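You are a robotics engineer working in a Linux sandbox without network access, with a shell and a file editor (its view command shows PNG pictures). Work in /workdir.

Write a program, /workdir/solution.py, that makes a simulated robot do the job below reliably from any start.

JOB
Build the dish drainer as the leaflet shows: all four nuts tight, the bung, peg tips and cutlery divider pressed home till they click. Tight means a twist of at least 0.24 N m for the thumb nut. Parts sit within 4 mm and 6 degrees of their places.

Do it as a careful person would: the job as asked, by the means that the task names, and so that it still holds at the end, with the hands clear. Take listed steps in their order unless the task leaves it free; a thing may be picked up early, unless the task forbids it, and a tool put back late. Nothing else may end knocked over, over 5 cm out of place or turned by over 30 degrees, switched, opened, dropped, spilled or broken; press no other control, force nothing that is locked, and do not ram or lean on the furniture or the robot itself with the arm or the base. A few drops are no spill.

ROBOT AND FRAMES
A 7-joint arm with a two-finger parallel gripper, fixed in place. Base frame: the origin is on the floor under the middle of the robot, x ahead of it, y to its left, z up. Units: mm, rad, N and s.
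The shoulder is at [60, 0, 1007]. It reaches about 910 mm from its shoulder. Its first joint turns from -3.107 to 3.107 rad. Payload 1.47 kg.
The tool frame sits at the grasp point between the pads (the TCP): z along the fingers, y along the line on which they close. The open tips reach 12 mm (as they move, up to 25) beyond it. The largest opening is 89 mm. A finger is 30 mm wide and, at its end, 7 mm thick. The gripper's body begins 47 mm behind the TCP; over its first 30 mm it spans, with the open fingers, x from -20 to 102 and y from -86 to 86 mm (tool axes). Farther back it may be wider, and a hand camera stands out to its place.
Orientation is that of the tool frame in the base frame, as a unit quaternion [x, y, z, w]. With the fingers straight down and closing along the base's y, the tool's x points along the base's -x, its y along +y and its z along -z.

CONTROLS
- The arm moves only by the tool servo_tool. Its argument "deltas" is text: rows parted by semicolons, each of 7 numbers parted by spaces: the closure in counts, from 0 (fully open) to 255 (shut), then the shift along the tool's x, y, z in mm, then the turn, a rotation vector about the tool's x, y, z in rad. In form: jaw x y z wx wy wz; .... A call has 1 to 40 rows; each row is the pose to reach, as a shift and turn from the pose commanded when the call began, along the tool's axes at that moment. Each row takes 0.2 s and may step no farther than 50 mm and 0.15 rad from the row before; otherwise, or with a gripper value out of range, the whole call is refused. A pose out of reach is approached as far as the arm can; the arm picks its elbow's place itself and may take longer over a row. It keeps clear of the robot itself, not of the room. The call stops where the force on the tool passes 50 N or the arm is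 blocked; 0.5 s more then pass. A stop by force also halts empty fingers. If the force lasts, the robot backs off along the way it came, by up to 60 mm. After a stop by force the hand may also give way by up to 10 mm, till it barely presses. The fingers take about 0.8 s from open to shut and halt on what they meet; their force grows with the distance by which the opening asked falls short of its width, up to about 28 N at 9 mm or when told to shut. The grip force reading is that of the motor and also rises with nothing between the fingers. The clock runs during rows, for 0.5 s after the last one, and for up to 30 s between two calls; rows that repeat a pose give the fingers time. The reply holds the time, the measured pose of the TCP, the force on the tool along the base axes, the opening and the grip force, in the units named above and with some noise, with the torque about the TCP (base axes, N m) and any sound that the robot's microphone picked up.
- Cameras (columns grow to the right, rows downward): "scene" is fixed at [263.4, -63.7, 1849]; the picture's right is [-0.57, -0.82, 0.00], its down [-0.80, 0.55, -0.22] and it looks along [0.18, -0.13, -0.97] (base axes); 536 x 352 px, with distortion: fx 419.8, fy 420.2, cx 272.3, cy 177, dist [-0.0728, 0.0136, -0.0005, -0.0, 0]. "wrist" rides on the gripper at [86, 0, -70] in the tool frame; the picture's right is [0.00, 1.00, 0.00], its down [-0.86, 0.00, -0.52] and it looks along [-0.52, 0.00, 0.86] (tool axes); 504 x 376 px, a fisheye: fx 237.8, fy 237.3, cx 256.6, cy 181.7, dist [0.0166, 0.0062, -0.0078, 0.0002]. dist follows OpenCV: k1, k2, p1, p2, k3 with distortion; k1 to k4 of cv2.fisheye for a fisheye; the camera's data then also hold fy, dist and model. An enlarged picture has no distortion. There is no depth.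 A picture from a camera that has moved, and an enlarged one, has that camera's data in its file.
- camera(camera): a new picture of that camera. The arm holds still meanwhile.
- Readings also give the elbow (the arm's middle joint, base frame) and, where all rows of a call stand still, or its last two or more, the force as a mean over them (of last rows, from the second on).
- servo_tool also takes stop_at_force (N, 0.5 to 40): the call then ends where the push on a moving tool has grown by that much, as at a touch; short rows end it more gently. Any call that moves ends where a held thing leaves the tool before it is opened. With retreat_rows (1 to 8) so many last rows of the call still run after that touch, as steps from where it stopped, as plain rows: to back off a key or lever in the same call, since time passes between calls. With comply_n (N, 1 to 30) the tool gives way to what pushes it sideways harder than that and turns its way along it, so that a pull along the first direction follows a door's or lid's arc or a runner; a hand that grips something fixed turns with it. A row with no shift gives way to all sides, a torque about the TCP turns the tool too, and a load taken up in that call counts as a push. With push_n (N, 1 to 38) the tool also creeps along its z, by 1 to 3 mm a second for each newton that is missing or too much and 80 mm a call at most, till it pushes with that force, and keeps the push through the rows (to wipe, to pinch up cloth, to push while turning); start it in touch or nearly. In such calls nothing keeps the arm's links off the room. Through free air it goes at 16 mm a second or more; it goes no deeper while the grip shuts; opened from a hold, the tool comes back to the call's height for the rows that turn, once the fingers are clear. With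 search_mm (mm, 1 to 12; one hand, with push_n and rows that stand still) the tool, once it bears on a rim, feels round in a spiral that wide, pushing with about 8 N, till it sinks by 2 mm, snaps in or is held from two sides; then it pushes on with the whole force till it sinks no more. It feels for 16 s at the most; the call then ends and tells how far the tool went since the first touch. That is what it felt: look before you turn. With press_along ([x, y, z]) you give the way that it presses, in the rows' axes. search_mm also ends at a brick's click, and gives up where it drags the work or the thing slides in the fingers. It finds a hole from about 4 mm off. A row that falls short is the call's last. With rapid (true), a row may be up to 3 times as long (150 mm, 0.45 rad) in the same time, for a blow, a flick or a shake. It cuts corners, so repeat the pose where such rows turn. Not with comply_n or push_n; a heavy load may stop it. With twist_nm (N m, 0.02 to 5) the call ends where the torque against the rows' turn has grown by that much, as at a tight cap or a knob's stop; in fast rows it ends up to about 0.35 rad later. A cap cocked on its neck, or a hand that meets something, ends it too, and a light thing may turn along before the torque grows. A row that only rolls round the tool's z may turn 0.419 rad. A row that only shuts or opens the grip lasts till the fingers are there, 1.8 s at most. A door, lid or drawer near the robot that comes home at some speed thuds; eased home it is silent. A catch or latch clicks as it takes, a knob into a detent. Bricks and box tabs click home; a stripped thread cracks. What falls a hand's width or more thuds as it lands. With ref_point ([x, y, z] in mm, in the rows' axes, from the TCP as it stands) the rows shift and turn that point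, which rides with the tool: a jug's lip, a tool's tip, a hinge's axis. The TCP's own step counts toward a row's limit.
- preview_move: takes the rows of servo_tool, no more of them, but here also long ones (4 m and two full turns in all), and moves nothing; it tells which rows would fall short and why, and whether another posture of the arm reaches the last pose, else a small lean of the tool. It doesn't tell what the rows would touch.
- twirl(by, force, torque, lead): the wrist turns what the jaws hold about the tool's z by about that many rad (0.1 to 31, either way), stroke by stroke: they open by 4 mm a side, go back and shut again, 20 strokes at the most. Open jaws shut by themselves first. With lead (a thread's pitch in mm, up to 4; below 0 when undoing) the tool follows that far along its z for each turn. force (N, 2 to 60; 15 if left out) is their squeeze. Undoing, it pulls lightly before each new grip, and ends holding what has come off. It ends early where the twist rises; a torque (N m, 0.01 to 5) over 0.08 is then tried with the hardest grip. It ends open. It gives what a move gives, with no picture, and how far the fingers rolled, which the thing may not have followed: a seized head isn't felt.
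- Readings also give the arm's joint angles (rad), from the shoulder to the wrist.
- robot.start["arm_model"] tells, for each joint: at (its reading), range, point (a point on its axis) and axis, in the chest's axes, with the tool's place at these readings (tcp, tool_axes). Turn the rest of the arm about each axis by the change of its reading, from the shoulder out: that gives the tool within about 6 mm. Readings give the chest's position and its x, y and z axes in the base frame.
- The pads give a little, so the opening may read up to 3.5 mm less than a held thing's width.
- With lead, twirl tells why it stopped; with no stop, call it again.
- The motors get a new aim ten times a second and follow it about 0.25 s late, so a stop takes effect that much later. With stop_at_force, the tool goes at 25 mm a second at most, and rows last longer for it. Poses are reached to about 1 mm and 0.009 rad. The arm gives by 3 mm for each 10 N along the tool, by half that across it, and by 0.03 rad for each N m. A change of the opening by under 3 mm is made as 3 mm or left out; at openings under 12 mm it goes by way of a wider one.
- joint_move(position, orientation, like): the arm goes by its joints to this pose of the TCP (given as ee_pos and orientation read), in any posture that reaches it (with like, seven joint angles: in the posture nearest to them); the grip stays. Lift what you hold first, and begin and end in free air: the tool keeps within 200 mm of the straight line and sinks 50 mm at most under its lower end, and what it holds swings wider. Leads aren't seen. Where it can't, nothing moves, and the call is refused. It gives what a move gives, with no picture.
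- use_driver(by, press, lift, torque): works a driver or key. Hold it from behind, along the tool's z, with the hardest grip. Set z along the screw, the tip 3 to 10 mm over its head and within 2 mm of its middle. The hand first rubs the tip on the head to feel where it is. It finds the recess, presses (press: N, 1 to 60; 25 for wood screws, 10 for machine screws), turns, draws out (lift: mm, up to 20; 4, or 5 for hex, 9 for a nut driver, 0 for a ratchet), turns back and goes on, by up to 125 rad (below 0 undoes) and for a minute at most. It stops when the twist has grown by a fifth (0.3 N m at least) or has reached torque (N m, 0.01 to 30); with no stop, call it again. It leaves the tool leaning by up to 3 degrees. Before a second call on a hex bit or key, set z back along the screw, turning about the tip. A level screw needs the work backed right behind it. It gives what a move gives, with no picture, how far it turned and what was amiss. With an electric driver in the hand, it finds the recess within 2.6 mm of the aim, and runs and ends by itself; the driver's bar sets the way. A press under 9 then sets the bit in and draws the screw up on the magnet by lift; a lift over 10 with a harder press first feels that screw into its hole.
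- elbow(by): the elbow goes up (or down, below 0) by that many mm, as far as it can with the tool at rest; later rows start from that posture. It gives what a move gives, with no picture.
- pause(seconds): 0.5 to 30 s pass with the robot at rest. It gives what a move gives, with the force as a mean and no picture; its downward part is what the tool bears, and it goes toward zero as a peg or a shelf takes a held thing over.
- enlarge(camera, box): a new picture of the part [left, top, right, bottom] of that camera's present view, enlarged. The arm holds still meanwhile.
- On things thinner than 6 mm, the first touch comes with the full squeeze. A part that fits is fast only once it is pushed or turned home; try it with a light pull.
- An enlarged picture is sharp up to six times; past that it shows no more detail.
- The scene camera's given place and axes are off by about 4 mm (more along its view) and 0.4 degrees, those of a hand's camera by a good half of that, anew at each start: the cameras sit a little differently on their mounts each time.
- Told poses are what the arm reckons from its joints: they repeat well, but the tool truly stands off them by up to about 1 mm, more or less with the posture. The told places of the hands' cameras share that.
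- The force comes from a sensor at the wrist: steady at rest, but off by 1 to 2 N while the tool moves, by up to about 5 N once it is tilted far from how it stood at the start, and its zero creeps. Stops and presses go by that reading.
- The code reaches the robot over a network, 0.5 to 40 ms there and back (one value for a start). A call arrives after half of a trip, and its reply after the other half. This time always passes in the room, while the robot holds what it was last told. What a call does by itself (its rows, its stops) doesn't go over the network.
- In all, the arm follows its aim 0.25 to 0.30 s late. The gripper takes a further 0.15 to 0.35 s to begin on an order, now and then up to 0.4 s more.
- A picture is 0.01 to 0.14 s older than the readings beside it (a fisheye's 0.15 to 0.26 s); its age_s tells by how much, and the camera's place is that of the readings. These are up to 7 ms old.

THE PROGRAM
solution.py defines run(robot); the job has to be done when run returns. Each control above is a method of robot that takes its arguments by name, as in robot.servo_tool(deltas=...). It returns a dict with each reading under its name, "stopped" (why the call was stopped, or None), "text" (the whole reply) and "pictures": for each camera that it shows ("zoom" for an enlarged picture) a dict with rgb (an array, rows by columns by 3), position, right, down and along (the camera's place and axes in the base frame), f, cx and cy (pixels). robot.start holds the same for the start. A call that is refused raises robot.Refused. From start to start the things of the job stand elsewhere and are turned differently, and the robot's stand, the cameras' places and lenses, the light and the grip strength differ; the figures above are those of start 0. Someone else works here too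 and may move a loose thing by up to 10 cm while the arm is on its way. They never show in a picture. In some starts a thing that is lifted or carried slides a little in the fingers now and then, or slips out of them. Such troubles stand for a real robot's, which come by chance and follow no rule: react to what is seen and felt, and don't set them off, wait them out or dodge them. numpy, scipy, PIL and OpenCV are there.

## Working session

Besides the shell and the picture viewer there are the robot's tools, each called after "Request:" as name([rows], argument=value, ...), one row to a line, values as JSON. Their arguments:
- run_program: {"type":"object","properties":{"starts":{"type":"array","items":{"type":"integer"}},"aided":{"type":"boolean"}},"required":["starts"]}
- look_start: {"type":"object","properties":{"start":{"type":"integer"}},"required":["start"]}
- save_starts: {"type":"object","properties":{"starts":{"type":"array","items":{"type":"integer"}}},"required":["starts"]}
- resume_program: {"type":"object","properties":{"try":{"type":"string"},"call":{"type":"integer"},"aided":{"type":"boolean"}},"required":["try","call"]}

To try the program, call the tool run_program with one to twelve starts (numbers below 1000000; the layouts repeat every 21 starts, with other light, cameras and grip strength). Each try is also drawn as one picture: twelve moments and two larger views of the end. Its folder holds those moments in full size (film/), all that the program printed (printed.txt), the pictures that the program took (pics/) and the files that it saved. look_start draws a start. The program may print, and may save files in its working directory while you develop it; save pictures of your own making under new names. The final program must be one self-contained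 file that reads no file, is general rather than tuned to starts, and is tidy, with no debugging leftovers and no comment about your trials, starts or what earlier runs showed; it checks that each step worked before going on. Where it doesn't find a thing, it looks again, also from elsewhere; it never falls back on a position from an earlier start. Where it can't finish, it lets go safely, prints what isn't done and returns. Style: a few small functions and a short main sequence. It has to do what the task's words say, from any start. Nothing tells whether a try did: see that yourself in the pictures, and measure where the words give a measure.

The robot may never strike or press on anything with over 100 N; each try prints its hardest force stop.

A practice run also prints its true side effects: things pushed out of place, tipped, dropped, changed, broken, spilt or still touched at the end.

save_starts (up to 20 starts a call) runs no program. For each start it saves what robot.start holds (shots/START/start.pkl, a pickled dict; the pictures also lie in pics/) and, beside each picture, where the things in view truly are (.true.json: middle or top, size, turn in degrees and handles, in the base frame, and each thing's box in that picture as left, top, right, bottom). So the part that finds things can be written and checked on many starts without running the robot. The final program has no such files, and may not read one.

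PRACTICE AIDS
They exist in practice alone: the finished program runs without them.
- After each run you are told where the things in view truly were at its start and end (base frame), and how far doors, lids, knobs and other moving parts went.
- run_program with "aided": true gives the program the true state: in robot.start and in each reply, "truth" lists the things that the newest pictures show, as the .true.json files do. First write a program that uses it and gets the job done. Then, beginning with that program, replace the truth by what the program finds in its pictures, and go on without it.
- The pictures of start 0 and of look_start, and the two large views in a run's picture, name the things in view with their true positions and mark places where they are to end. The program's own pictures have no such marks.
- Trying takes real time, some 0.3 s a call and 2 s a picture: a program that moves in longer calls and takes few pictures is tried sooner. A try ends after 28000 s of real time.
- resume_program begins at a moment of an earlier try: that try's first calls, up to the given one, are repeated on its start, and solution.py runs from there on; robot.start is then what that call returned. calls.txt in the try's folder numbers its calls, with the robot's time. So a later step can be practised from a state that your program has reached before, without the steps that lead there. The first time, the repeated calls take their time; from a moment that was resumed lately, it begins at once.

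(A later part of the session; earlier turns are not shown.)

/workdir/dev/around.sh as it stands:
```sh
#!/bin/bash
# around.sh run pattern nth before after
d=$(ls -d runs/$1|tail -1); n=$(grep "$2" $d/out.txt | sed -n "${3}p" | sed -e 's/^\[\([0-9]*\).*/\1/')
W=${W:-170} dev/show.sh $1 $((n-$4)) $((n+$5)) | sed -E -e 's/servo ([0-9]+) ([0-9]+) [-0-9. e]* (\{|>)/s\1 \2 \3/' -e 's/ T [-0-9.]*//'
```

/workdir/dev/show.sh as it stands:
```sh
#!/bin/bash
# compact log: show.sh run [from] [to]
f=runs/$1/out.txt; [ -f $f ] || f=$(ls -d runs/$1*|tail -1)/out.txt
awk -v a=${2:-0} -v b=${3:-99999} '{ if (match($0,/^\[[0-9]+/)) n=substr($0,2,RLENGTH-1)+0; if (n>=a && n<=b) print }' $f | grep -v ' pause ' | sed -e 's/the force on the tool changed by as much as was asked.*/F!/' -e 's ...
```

View /tmp/t.png

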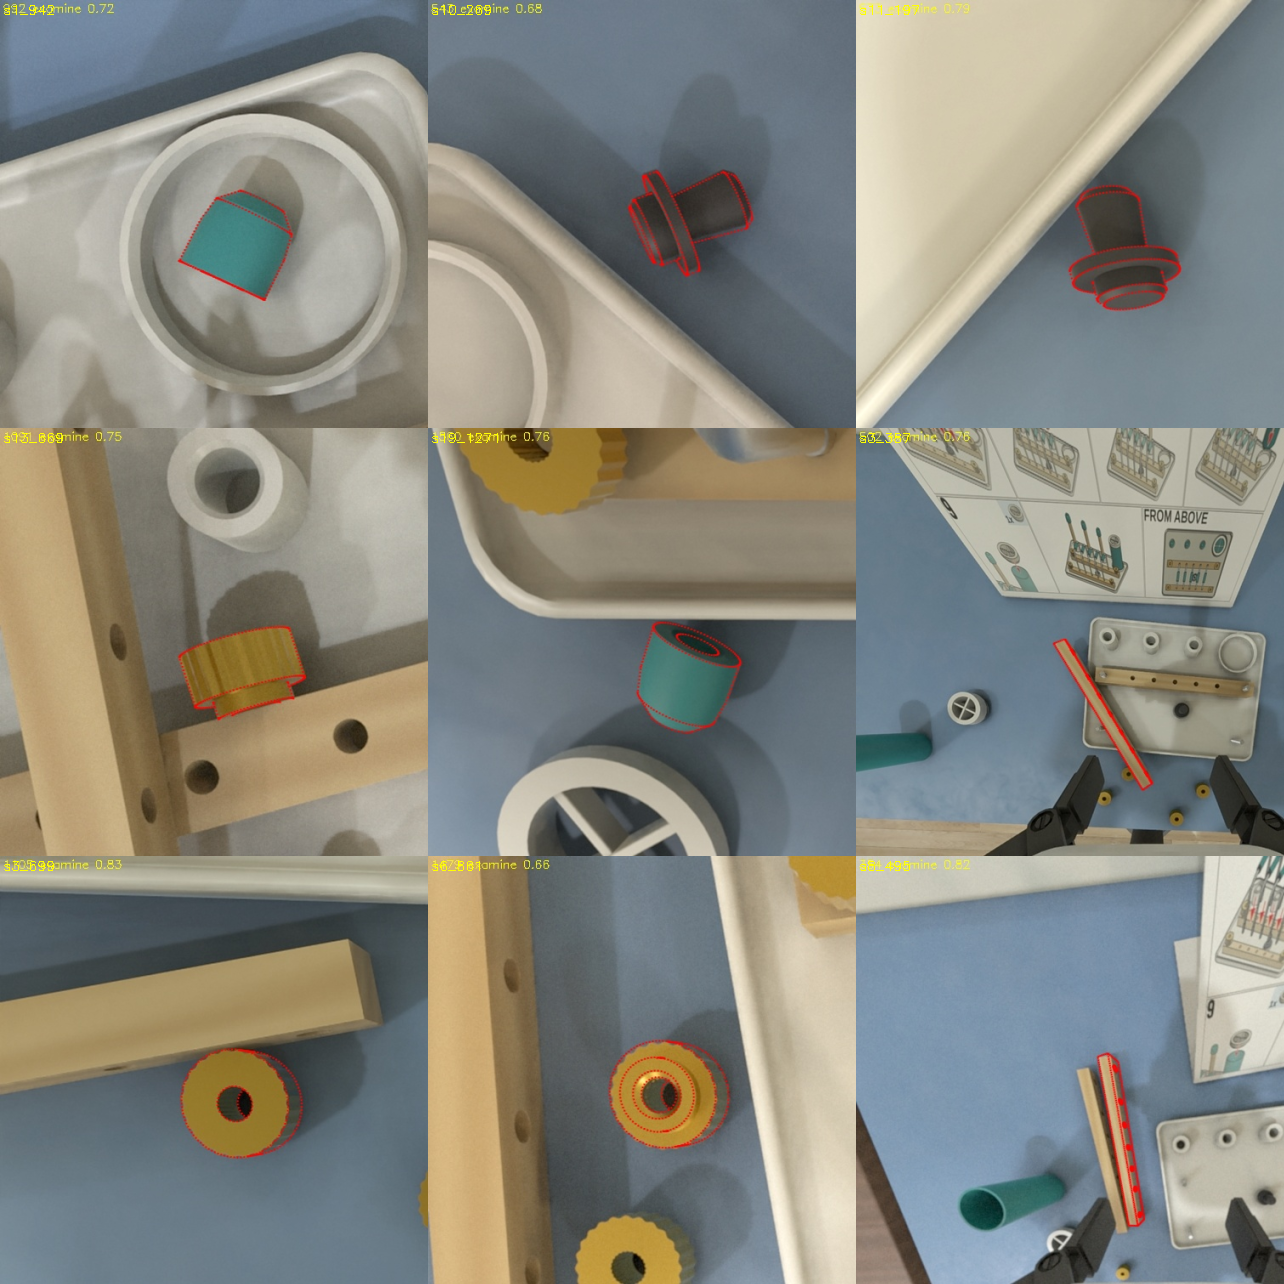

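```bash
cd /workdir; W=150 dev/around.sh 030_start17 'rail did not' 1 30 10 | grep -v -E 'any_poses|WAY|w 88|stock' | cut -c1-140 | head -40; W=150 dev/around.sh 030_start17 'rail did not' 4 0 34 | grep -E 'fit sight |REST|inserted|chose' | cut -c1-140
```

```text
[244 386]    COLOUR rail 0.81 of 200
[244 386]    EXAMINE rail [383. -45.] (array([410. , -80.1, 764.9]), 'lean 7', True) 13.4s ('0.93', [172, 173])
[244 386]    chose rail [410. -80. 765.] polar [357.73   0.65   0.    -0.  ] at [ 1.  2. 27.] 0.1s
[245 402]    s10 163 > 409.2 -80.5 916.3 F 0.0 0.3 -0.3 w 31.9
[247 403]    chose rail [410. -80. 765.] polar [357.73   0.65   0.    -0.  ] at [ 1.  2. 27.] 0.1s
[248 404]    s3 163 > 408.1 -80.3 841.0 F -0.1 0.0 -0.8 w 31.9
[250 405]    fit sight RAIL [175] 0.93 at [409.19 -80.17 765.06] d [-0.84 -0.06  0.12] [-0.56  0.22  0.02] 0.2s
[251 406]    s1 163 > 408.8 -80.3 836.4 F -0.1 0.4 -0.2 w 31.9
[252 407]    s1 163 > 407.0 -80.9 836.5 F -0.1 0.5 -0.3 w 31.9
[253 409]    s9 163 {'stop_at_force': 8} > 406.8 -80.6 791.6 F -0.2 0.1 -0.3 w 31.9
[254 410]    s1 255 > 406.8 -80.6 791.5 F -0.6 0.1 -0.2 w 23.9
[255 412]    s4 255 > 407.0 -80.5 816.1 F 0.2 0.2 -1.2 w 23.9
[257 413]    fit sight_held RAIL [176] 0.91 at [408.59 -80.89 789.83] d [0.2  0.11 0.35] [-0.25 -0.81  0.41] 0.0s
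[257 413]    fit sight_held RAIL [177] 0.91 at [408.68 -80.99 790.2 ] d [0.29 0.01 0.72] [-0.24 -0.89  0.4 ] 0.0s
[257 413]    fit sight_held RAIL [178] 0.91 at [408.87 -81.21 790.42] d [ 0.47 -0.21  0.94] [-0.22 -1.11  0.43] 0.2s
[258 424]    s40 255 > 376.6 -185.0 828.2 F 0.4 0.3 -1.2 w 23.9
[259 425]    s1 255 > 375.1 -187.0 829.5 F 0.4 0.4 -1.0 w 23.9
[261 426]    fit sight_fixture BASE [179] 0.73 at [ 454.44 -185.05  739.69] d [ 0.23  0.33 -0.31] [ 0.01 -0.12 -0.07] 0.2s
[262 427]    s1 255 > 375.5 -184.3 828.2 F 0.1 0.3 -1.1 w 23.9
[264 428]    fit sight_held RAIL [180] 0.85 at [ 376.8  -185.15  802.3 ] d [0.04 0.23 0.17] [-0.09 -0.13  0.03] 0.1s
[264 428]    fit sight_held RAIL [181] 0.85 at [ 376.8  -185.37  802.23] d [0.04 0.01 0.09] [-0.09 -0.03  0.03] 0.0s
[264 428]    fit sight_held RAIL [182] 0.85 at [ 376.79 -184.9   802.59] d [0.02 0.48 0.46] [-0.09 -0.27  0.05] 0.2s
[265 429]    s1 255 > 375.1 -187.2 812.0 F 0.0 0.0 -0.6 w 23.9
[266 430]    s1 255 > 375.5 -186.0 811.5 F 0.1 0.2 -0.9 w 23.9
[267 432]    s4 255 {'stop_at_force': 6} > 375.6 -186.2 807.6 F -0.2 0.0 0.7 w 23.9 stopped in row 4: F!
[268 433]    s4 255 {'stop_at_force': 12} > 374.9 -185.7 818.3 F 0.0 0.2 -0.9 w 23.9
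[268 433] PRINT trying again: the rail did not go in
[269 434]    s2 255 > 374.9 -186.5 830.2 F 0.4 0.7 -0.7 w 23.9
[271 435]    fit sight_fixture BASE [183] 0.74 at [ 454.26 -184.99  740.07] d [-0.18  0.06  0.07] [ 0.   -0.1   0.01] 0.2s
[272 436]    s1 255 > 374.5 -184.0 827.8 F 0.6 -0.2 -0.6 w 23.9
[274 437]    fit sight_held RAIL [184] 0.85 at [ 375.83 -184.93  802.31] d [-0.03 -0.08  0.22] [-0.13  0.27 -0.11] 0.1s
[274 437]    fit sight_held RAIL [185] 0.85 at [ 375.82 -184.9   802.45] d [-0.04 -0.05  0.35] [-0.13  0.26 -0.12] 0.0s
[274 437]    fit sight_held RAIL [186] 0.85 at [ 375.81 -184.76  802.55] d [-0.05  0.09  0.45] [-0.12  0.23 -0.11] 0.2s
[275 438]    s1 255 > 374.9 -186.1 810.8 F 0.2 0.4 -0.8 w 23.9
[276 439]    s4 255 {'stop_at_force': 6} > 374.3 -186.7 806.8 F 0.4 0.2 -1.0 w 23.9 stopped in row 4: F!
[277 441]    s4 255 {'stop_at_force': 12} > 374.9 -185.8 817.9 F 0.4 0.2 -1.0 w 23.9
[277 441] PRINT trying again: the rail did not go in
[278 442]    s2 255 > 375.5 -185.9 830.1 F -0.1 0.3 -0.8 w 23.9
[297 458]    REST 11.0 [381.  94. 740.] lean 0 polar [335.73   0.25  -0.1   -0.1 ]
[305 475]    chose rail [381.  94. 740.] polar [334.84   0.23   0.    -0.  ] at [ 0.  0. 28.] 0.2s
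[309 479]    chose rail [382.  94. 740.] polar [335.1    0.23  -0.     0.  ] at [ 0.  0. 28.] 0.2s
[312 483]    fit sight RAIL [202] 0.94 at [381.82  93.37 740.  ] d [ 0.04 -0.15  0.  ] [-0.   -0.    0.04] 0.2s
[328 506]    inserted rail [ 0.19 -0.16 -0.49] [ 0.03 -0.2   0.08]
```

```bash
cd /workdir && ls src dev && wc -l src/*.py && cat dev/mk.sh
```

```text
dev:
around.sh
base.py
cal.py
cal1.py
cal2.py
cal3.py
cal4.py
cal5.py
cal6.py
cal7.py
chk.py
chk2.py
col.py
e1.py
e10.py
e2.py
e3.py
e4.py
e5.py
e6.py
e7.py
e8.py
e9.py
ed.py
ev.sh
fk.py
held.py
hooks.py
lib0.py
ltile.py
m_scene0.png
m_scene1.png
m_scene2.png
m_wrist0.png
m_wrist1.png
m_wrist2.png
mk.sh
mont.py
old
plan.py
post.py
scores.py
show.sh
st.py
stats.py
sv.py
t.png
t1.py
t2.png
t2.py
t3.png
t3.py
tab.py
tile.py
tipfit.py
ways.py
x1.pkl
x1.py
x2.pkl
x2.py
x3.py
x4.py
x_common.py
yaw.py

src:
a_geom.py
b_view.py
c_kit.py
d_spot.py
e_arm.py
f_bench.py
g_pick.py
h_place.py
  241 src/a_geom.py
  190 src/b_view.py
  139 src/c_kit.py
  104 src/d_spot.py
  233 src/e_arm.py
  429 src/f_bench.py
  229 src/g_pick.py
  299 src/h_place.py
 1864 total
#!/bin/bash
# usage: mk.sh [experiment file]  (dev build with hooks)
cd /workdir; cat src/*.py $1 dev/hooks.py > solution.py; python3 -m py_compile solution.py && rm -rf __pycache__
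```

```bash
cd /workdir && cat src/a*.py src/b*.py
```

```text
"""Builds the dish drainer: bung, rails, nuts, hoops, pegs, peg tips, cup and divider."""
import copy
import itertools
import re
from dataclasses import dataclass

import cv2
import numpy as np
from numpy.linalg import inv
from scipy.ndimage import maximum_filter1d
from scipy.optimize import least_squares
from scipy.spatial import cKDTree
from scipy.spatial.transform import Rotation

# ---------------------------------------------------------------- poses (4 x 4, mm and rad)

UP = np.array([0.0, 0.0, 1.0])
SAME = np.eye(4)


def first(entry):
    return entry[0]


def unit(v):
    return v / (np.linalg.norm(v, axis=-1, keepdims=True) + 1e-12)


def wrap(angle, period=2 * np.pi):
    return (angle + period / 2) % period - period / 2


def frame(axes, origin):
    pose = np.eye(4)
    pose[:3, :3], pose[:3, 3] = axes, origin
    return pose


def shift(x=0.0, y=0.0, z=0.0):
    return frame(np.eye(3), (x, y, z))


def turn(x=0.0, y=0.0, z=0.0):
    return frame(Rotation.from_rotvec([x, y, z]).as_matrix(), 0)


def from_twist(twist):
    return frame(Rotation.from_rotvec(twist[3:]).as_matrix(), twist[:3])


def to_twist(pose):
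    return np.r_[pose[:3, 3], Rotation.from_matrix(pose[:3, :3]).as_rotvec()]


def apply(pose, points):
    return np.asarray(points, float) @ pose[:3, :3].T + pose[:3, 3]


def heading(pose):
    return np.arctan2(pose[1, 0], pose[0, 0])


def lean(pose):
    return np.arccos(np.clip(pose[2, 2], -1, 1))


def apart(a, b):
    """Level distance between two poses."""
    return np.linalg.norm(a[:2, 3] - b[:2, 3])


def differ(a, b, distance, angle):
    twist = np.abs(to_twist(inv(a) @ b))
    return twist[:3].max() > distance or twist[3:].max() > angle


def upright(pose, height):
    """The pose stood up straight about its point at this height."""
    return shift(*apply(pose, (0, 0, height))) @ turn(z=heading(pose)) @ shift(z=-height)


def along(corners, step):
    """Evenly spaced points on a polyline, with their directions."""
    corners = np.asarray(corners, float)
    run = np.r_[0, np.cumsum(np.linalg.norm(np.diff(corners, axis=0), axis=1))]
    count = max(2, int(run[-1] / step))
    at = (np.arange(count) + 0.5) * run[-1] / count
    piece = np.clip(np.searchsorted(run, at) - 1, 0, len(corners) - 2)
    way = unit(corners[piece + 1] - corners[piece])
    return corners[piece] + way * (at - run[piece])[:, None], way


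def circle(radius, z, step, centre=(0, 0)):
    angle = np.linspace(0, 2 * np.pi, max(12, int(2 * np.pi * radius / step)), endpoint=False)
    c, s = np.cos(angle), np.sin(angle)
    return np.c_[centre[0] + radius * c, centre[1] + radius * s, 0 * c + z], np.c_[-s, c, 0 * c]


def joined(curves):
    return tuple(np.concatenate(part) for part in zip(*curves))


# ---------------------------------------------------------------- solids and their outlines

class Solid:
    """A body that lies within the box from low to high."""

    def hides(self, eye, points):
        """Which points it hides from the eye."""
        ray = unit(eye - points) + 1e-9
        a, b = (self.low - points) / ray, (self.high - points) / ray
        enter = np.maximum(np.minimum(a, b).max(1), 0.6)
        leave = np.minimum(np.maximum(a, b).min(1), np.linalg.norm(eye - points, axis=1))
        hidden = enter < leave
        if hidden.any():
            stages = enter[hidden, None] + (leave - enter)[hidden, None] * np.linspace(0, 1, 48) ** 1.5
            hidden[hidden] = self.inside(points[hidden, None] + ray[hidden, None] * stages[..., None]).any(1)
        return hidden


class Turned(Solid):
    """A solid of revolution about z, from an anticlockwise outline of (radius, z) corners."""

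    def __init__(self, *profile):
        self.profile = np.array(profile, float)
        side = unit(np.roll(self.profile, -1, axis=0) - self.profile)
        self.normals = np.c_[side[:, 1], -side[:, 0]]
        radius, top = self.profile.max(0)
        self.low, self.high = np.array([-radius, -radius, self.profile[:, 1].min()]), np.array([radius, radius, top])
        cells = np.round((self.profile - [0, self.low[2] - 1]) * 10).astype(np.int32)
        section = cv2.fillPoly(np.zeros(cells.max(0)[::-1] + 10, np.uint8), [cells], 1)
        self.section = cv2.erode(section, np.ones((5, 5), np.uint8)) > 0

    def inside(self, p):
        rows, cols = self.section.shape
        row = np.clip((p[..., 2] - self.low[2] + 1) * 10 + 0.5, 0, rows - 1).astype(int)
        col = np.clip(np.hypot(p[..., 0], p[..., 1]) * 10 + 0.5, 0, cols - 1).astype(int)
        return self.section[row, col]

    def cloud(self):
        rings = np.r_[self.profile, along(self.profile, 10)[0]]
        return np.vstack([circle(r, z, 6)[0] for r, z in rings])

    def outline(self, eye, step):
        curves, out, azimuth = [], np.hypot(eye[0], eye[1]), np.arctan2(eye[1], eye[0])
        for i, (r, z) in enumerate(self.profile):
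            before, after = self.normals[i - 1], self.normals[i]
            if r > 0:
                points, ways = circle(r, z, step)
                toward = points[:, :2] @ eye[:2] / r - r
                faces = [n[0] * toward + n[1] * (eye[2] - z) > 0 for n in (before, after)]
                sharp = before[0] * after[1] - before[1] * after[0] > 0.4
                keep = faces[0] | faces[1] if sharp else faces[0] ^ faces[1]
                curves.append((points[keep], ways[keep]))
            ends = np.array([(r, z), self.profile[(i + 1) % len(self.profile)]])
            graze = after[0] * r + after[1] * (z - eye[2])
            if after[0] > 0.1 and abs(graze) < after[0] * out:
                for angle in azimuth + np.array([-1, 1]) * np.arccos(graze / (after[0] * out)):
                    line = np.c_[np.outer(ends[:, 0], [np.cos(angle), np.sin(angle)]), ends[:, 1]]
                    curves.append(along(line, step))
        return joined(curves)


class Block(Solid):
    """A box between two corners, with upright bores of (x, radius) on its middle line."""

    def __init__(self, a, b, bores=()):
        self.low, self.high, self.bores = np.minimum(a, b).astype(float), np.maximum(a, b).astype(float), bores

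    def inside(self, p):
        return ((p > self.low + 0.2) & (p < self.high - 0.2)).all(-1)

    def distance(self, p):
        """How far points lie outside the box; below 0 inside."""
        beyond = np.maximum(self.low - p, p - self.high)
        return np.linalg.norm(np.maximum(beyond, 0), axis=1) + np.minimum(beyond.max(1), 0)

    def cloud(self):
        lines = [np.linspace(a, b, 2 + int((b - a) / 10)) for a, b in zip(self.low[:2], self.high[:2])]
        return np.stack(np.meshgrid(*lines, [self.low[2], self.high[2]]), -1).reshape(-1, 3)

    def outline(self, eye, step):
        corners = np.array(list(itertools.product(*zip(self.low, self.high))))
        edges = [along([a, b], step) for a, b in itertools.combinations(corners, 2) if np.count_nonzero(a != b) == 1]
        face = self.high[2] if eye[2] > self.low[2] else self.low[2]
        return joined(edges + [circle(r, face, step / 3, (x, 0)) for x, r in self.bores])


class Wire(Solid):
    """A round wire along a polyline."""

    def __init__(self, path, radius):
        self.path, self.radius = np.array(path, float), radius
        self.low, self.high = self.path.min(0) - radius, self.path.max(0) + radius
        self.core = cKDTree(along(path, radius / 4)[0])

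    def inside(self, p):
        return np.isfinite(self.core.query(p, distance_upper_bound=self.radius - 0.2)[0])

    def cloud(self):
        points = along(self.path, 8)[0]
        return np.vstack([points + self.radius * way for way in np.r_[np.eye(3), -np.eye(3)[:2]]])

    def outline(self, eye, step):
        points, ways = along(self.path, step)
        across = np.cross(ways, unit(points - eye))
        clear = np.linalg.norm(across, axis=1) > 0.1
        points, ways, across = points[clear], ways[clear], unit(across[clear]) * self.radius
        return joined([(points + across, ways), (points - across, ways)])


class Rim(Wire):
    """The rounded upper edge of a tray, anticlockwise; its far sides stand out against the blue table."""

    def hides(self, eye, points):
        return np.zeros(len(points), bool)

    def outline(self, eye, step):
        points, ways = along(self.path, 0.7 * step)
        far = (np.cross(ways, UP) * (points - eye)).sum(1) > 0
        return (points + self.radius * unit(np.cross(points - eye, ways)))[far], ways[far]


class Shape:
    """Solids at their poses, with the spacing of their outlines' points."""

    def __init__(self, solids, step):
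        self.solids = [entry if isinstance(entry, tuple) else (entry, SAME) for entry in solids]
        self.step = step
        self.cloud = np.vstack([apply(at, solid.cloud()) for solid, at in self.solids])

    def placed(self, pose):
        return [(solid, pose @ at) for solid, at in self.solids]

    def outline(self, eye):
        """The points of its edges as seen from eye, hidden ones too; their directions; which are on a rim."""
        curves = [(solid, at) + solid.outline(apply(inv(at), eye), self.step) for solid, at in self.solids]
        return joined([(apply(at, points), ways @ at[:3, :3].T, np.full(len(points), isinstance(solid, Rim)))
                       for solid, at, points, ways in curves])


# ---------------------------------------------------------------- pictures and fitting

TONES = np.float32([[1 / 3, 1 / 3, 1 / 3], [0.8, 0, -0.8], [-0.6, 1.2, -0.6]])  # brightness and two hues


class View:
    """A picture with its camera's pose, and the placed solids that block its sight."""

    def __init__(self, picture, pose, covers=()):
        self.rgb, self.pose, self.eye, self.covers = picture["rgb"], pose, pose[:3, 3], list(covers)
        self.focal = np.array([picture["f"], picture.get("fy", picture["f"])])
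        self.lens = np.r_[picture["dist"][::-1], 1] if picture.get("model") == "fisheye" else None
        self.centre = np.array([picture["cx"], picture["cy"]]) - (0 if self.lens is None else 0.5)
        self.size = np.array(self.rgb.shape[1::-1])
        self.cache = {}

    def behind(self, covers):
        view = copy.copy(self)
        view.covers = self.covers + list(covers)
        return view

    def reduced(self, factor):
        view = copy.copy(self)
        view.rgb = cv2.resize(self.rgb, None, fx=factor, fy=factor, interpolation=cv2.INTER_AREA)
        view.focal, view.centre = self.focal * factor, (self.centre + 0.5) * factor - 0.5
        view.size, view.cache = np.array(view.rgb.shape[1::-1]), {}
        return view

    def project(self, points):
        p = apply(inv(self.pose), points)
        out = np.hypot(p[..., :1], p[..., 1:2]) + 1e-9
        if self.lens is None:
            r = np.minimum(out / np.maximum(p[..., 2:], 1e-3), 50)
        else:
            angle = np.arctan2(out, p[..., 2:])
            r = angle * np.polyval(self.lens, np.minimum(angle, 1.3) ** 2)
        return p[..., :2] / out * r * self.focal + self.centre

    def shows(self, points, margin=3):
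        """Which points lie in the picture and are not covered."""
        points = np.atleast_2d(points)
        pixels = self.project(points)
        seen = ((pixels >= margin) & (pixels < self.size - 1 - margin)).all(1)
        if self.lens is not None:
            seen &= np.linalg.norm(pixels - self.centre, axis=1) < self.size[0] / 2 - 6
        for solid, at in self.covers:
            seen[seen] = ~solid.hides(apply(inv(at), self.eye), apply(inv(at), points[seen]))
        return seen

    def scale(self, point):
        """Pixels per mm at a point."""
        across = unit(np.cross(point - self.eye, self.pose[:3, 1]))
        return float(np.linalg.norm(self.project(point + across) - self.project(point)))

    def smooth(self, blur):
        if blur not in self.cache:
            self.cache[blur] = cv2.GaussianBlur(self.rgb.astype(np.float32), (0, 0), blur) + 12
        return self.cache[blur]

    def edges(self, blur):
        """Edge directions as doubled angles; length 1 at a clear edge, 0 where there is none."""
        if ("edges", blur) not in self.cache:
            dy, dx = np.gradient(np.log(self.smooth(blur)) @ TONES.T * blur, axis=(0, 1))
            power = (dx * dx + dy * dy).sum(2)
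            floor = 0.012 ** 2 + 2 * np.median(power)
            self.cache["edges", blur] = ((dx + 1j * dy) ** 2).sum(2) / (power + floor)
        return self.cache["edges", blur]


def told_pose(picture):
    axes = np.array([picture["right"], picture["down"], picture["along"]]).T
    return frame(Rotation.from_matrix(axes).as_matrix(), picture["position"])


def sample(image, pixels):
    pixels = pixels.astype(np.float32)
    return cv2.remap(image, pixels[..., 0], pixels[..., 1], cv2.INTER_LINEAR, borderMode=cv2.BORDER_REPLICATE)


def seen_outline(view, shape, pose):
    outline = shape.outline(apply(inv(pose), view.eye))
    seen = view.behind(shape.placed(pose)).shows(apply(pose, outline[0]))
    return [column[seen] for column in outline]


def drawn(view, pose, points, ways):
    """Where outline points fall in a picture, and the outline's normals there."""
    pixels = view.project(apply(pose, points))
    way = unit(view.project(apply(pose, points + 0.1 * ways)) - pixels)
    return pixels, np.c_[way[:, 1], -way[:, 0]]


def agreement(view, pixels, normals, blur):
    """How well an outline lies on the picture's edges: 1 at best."""
    at = np.round(pixels).astype(int)
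    inside = ((at >= 0) & (at < view.size)).all(-1)
    at = np.clip(at, 0, view.size - 1)
    doubled = (normals[:, 0] - 1j * normals[:, 1]) ** 2
    return ((view.edges(blur)[at[..., 1], at[..., 0]] * doubled).real * inside).mean(-1)


def match(views, shape, pose):
    """How well the shape at this pose agrees with the pictures: about 0.7 if it is there, 0 if not."""
    total, count = 0.0, 0
    for view in views:
        points, ways, _ = seen_outline(view, shape, pose)
        if len(points):
            total += len(points) * agreement(view, *drawn(view, pose, points, ways), 1.4)
            count += len(points)
    return total / max(count, 30)


def slide(view, shape, pose, reach, plane):
    """The best score and pose within reach (mm) of a pose, moving along the one or two rows of plane."""
    points, ways, _ = seen_outline(view, shape, pose)
    if len(points) < 12:
        return -1.0, pose
    thin = slice(None, None, 1 + len(points) // 400)
    pixels, normals = drawn(view, pose, points[thin], ways[thin])
    gain = np.array([view.project(apply(pose, points[thin]) + axis) - pixels for axis in plane])
    scale = np.median(np.linalg.norm(gain, axis=2).max(0))
    pace = float(np.clip(np.round(reach * scale / 20), 1, 4))
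    count = np.ceil(reach * scale / pace)
    line = np.arange(-count, count + 1) * pace / scale
    moves = np.stack(np.meshgrid(*[line] * len(plane)), -1).reshape(-1, len(plane))
    moves = moves[np.linalg.norm(moves, axis=1) <= reach]
    scores = agreement(view, pixels + np.tensordot(moves, gain, 1), normals, 1.0 + 0.5 * pace)
    return scores.max(), shift(*(moves[scores.argmax()] @ plane)) @ pose


def nearest_edges(view, pixels, normals, rim, span):
    """For each outline pixel: how far along its normal an edge lies, and how clear it is (0 to 1)."""
    line = np.arange(-span - 1, span + 1.01, 0.5)
    colours = sample(view.smooth(1.0), pixels[:, None] + normals[:, None] * line[:, None])
    tones = colours / colours.mean(1, keepdims=True) @ TONES.T
    change = tones[:, 2:] - tones[:, :-2]
    reddening = colours[:, 2:] - colours[:, :-2]
    reddening = (reddening[..., 0] - 0.75 * reddening[..., 2]) / colours.mean((1, 2))[:, None]
    slope = np.where(rim[:, None], np.maximum(reddening - 0.03, 0), np.linalg.norm(change, axis=2))
    left, mid, right = slope[:, :-2], slope[:, 1:-1], slope[:, 2:]
    clear = mid ** 2 / (mid ** 2 + 0.025 ** 2) * ((mid >= left) & (mid > right))
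    best = np.arange(len(mid)), (clear * np.exp(-(line[2:-2] / span) ** 2)).argmax(1)
    bend = np.minimum((left - 2 * mid + right)[best], -1e-6)
    return line[2:-2][best[1]] + np.clip(0.25 * (left - right)[best] / bend, -0.25, 0.25), clear[best]


def refine(views, shape, pose, expected, spread, about, spans=(8, 6, 5, 4, 3, 2.5, 2, 2)):
    """Pulls a pose onto the pictures' edges. It may differ from `expected` by about `spread`
    (three shifts and three turns, in the frame `about`)."""
    spread = np.maximum(spread, 1e-5)
    twist = to_twist(inv(about) @ pose @ inv(expected) @ about)
    for k, span in enumerate(spans):
        if k % 3 == 0:
            outlines = [[view] + seen_outline(view, shape, pose) for view in views]
        rows, gaps, weights = [], [], []
        for view, points, ways, rim in outlines:
            if len(points) < 6:
                continue
            pixels, normals = drawn(view, pose, points, ways)
            gap, clear = nearest_edges(view, pixels, normals, rim, span)
            places = apply(pose, points)
            gain = np.stack([((view.project(places + 0.1 * axis) - pixels) * normals).sum(1) * 10
                             for axis in about[:3, :3].T], 1)
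            rows.append(np.c_[gain, np.cross(apply(inv(about), places) - twist[:3], gain)])
            gaps.append(gap)
            weights.append(clear * np.where(rim, 3, 1))
        if not rows:
            break
        rows, gaps, weights = np.vstack(rows), np.concatenate(gaps), np.concatenate(weights)
        weights *= 60 / max(len(gaps), 60)
        step = np.zeros(6)
        for _ in range(4):
            weight = weights / (1 + ((gaps - rows @ step) / (0.35 * span)) ** 2)
            step = np.linalg.solve(rows.T @ (rows * weight[:, None]) + np.diag(spread ** -2.0),
                                   rows.T @ (gaps * weight) - twist / spread ** 2)
        twist = twist + step
        pose = about @ from_twist(twist) @ inv(about) @ expected
    return pose


def fit(views, shape, expected, spread, reach, about=None, guesses=None, plane=np.eye(3)[:2]):
    """The score and pose of a shape near where it is expected: each guess is slid over the first
    picture, and the best are refined on all."""
    about = expected if about is None else about
    slid = [slide(views[0], shape, guess, reach, plane) for guess in guesses or [expected]]
    slid.sort(key=first, reverse=True)
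    poses = [refine(views, shape, pose, expected, spread, about) for _, pose in slid[:2]]
    return max(((match(views, shape, pose), pose) for pose in poses), key=first)
```

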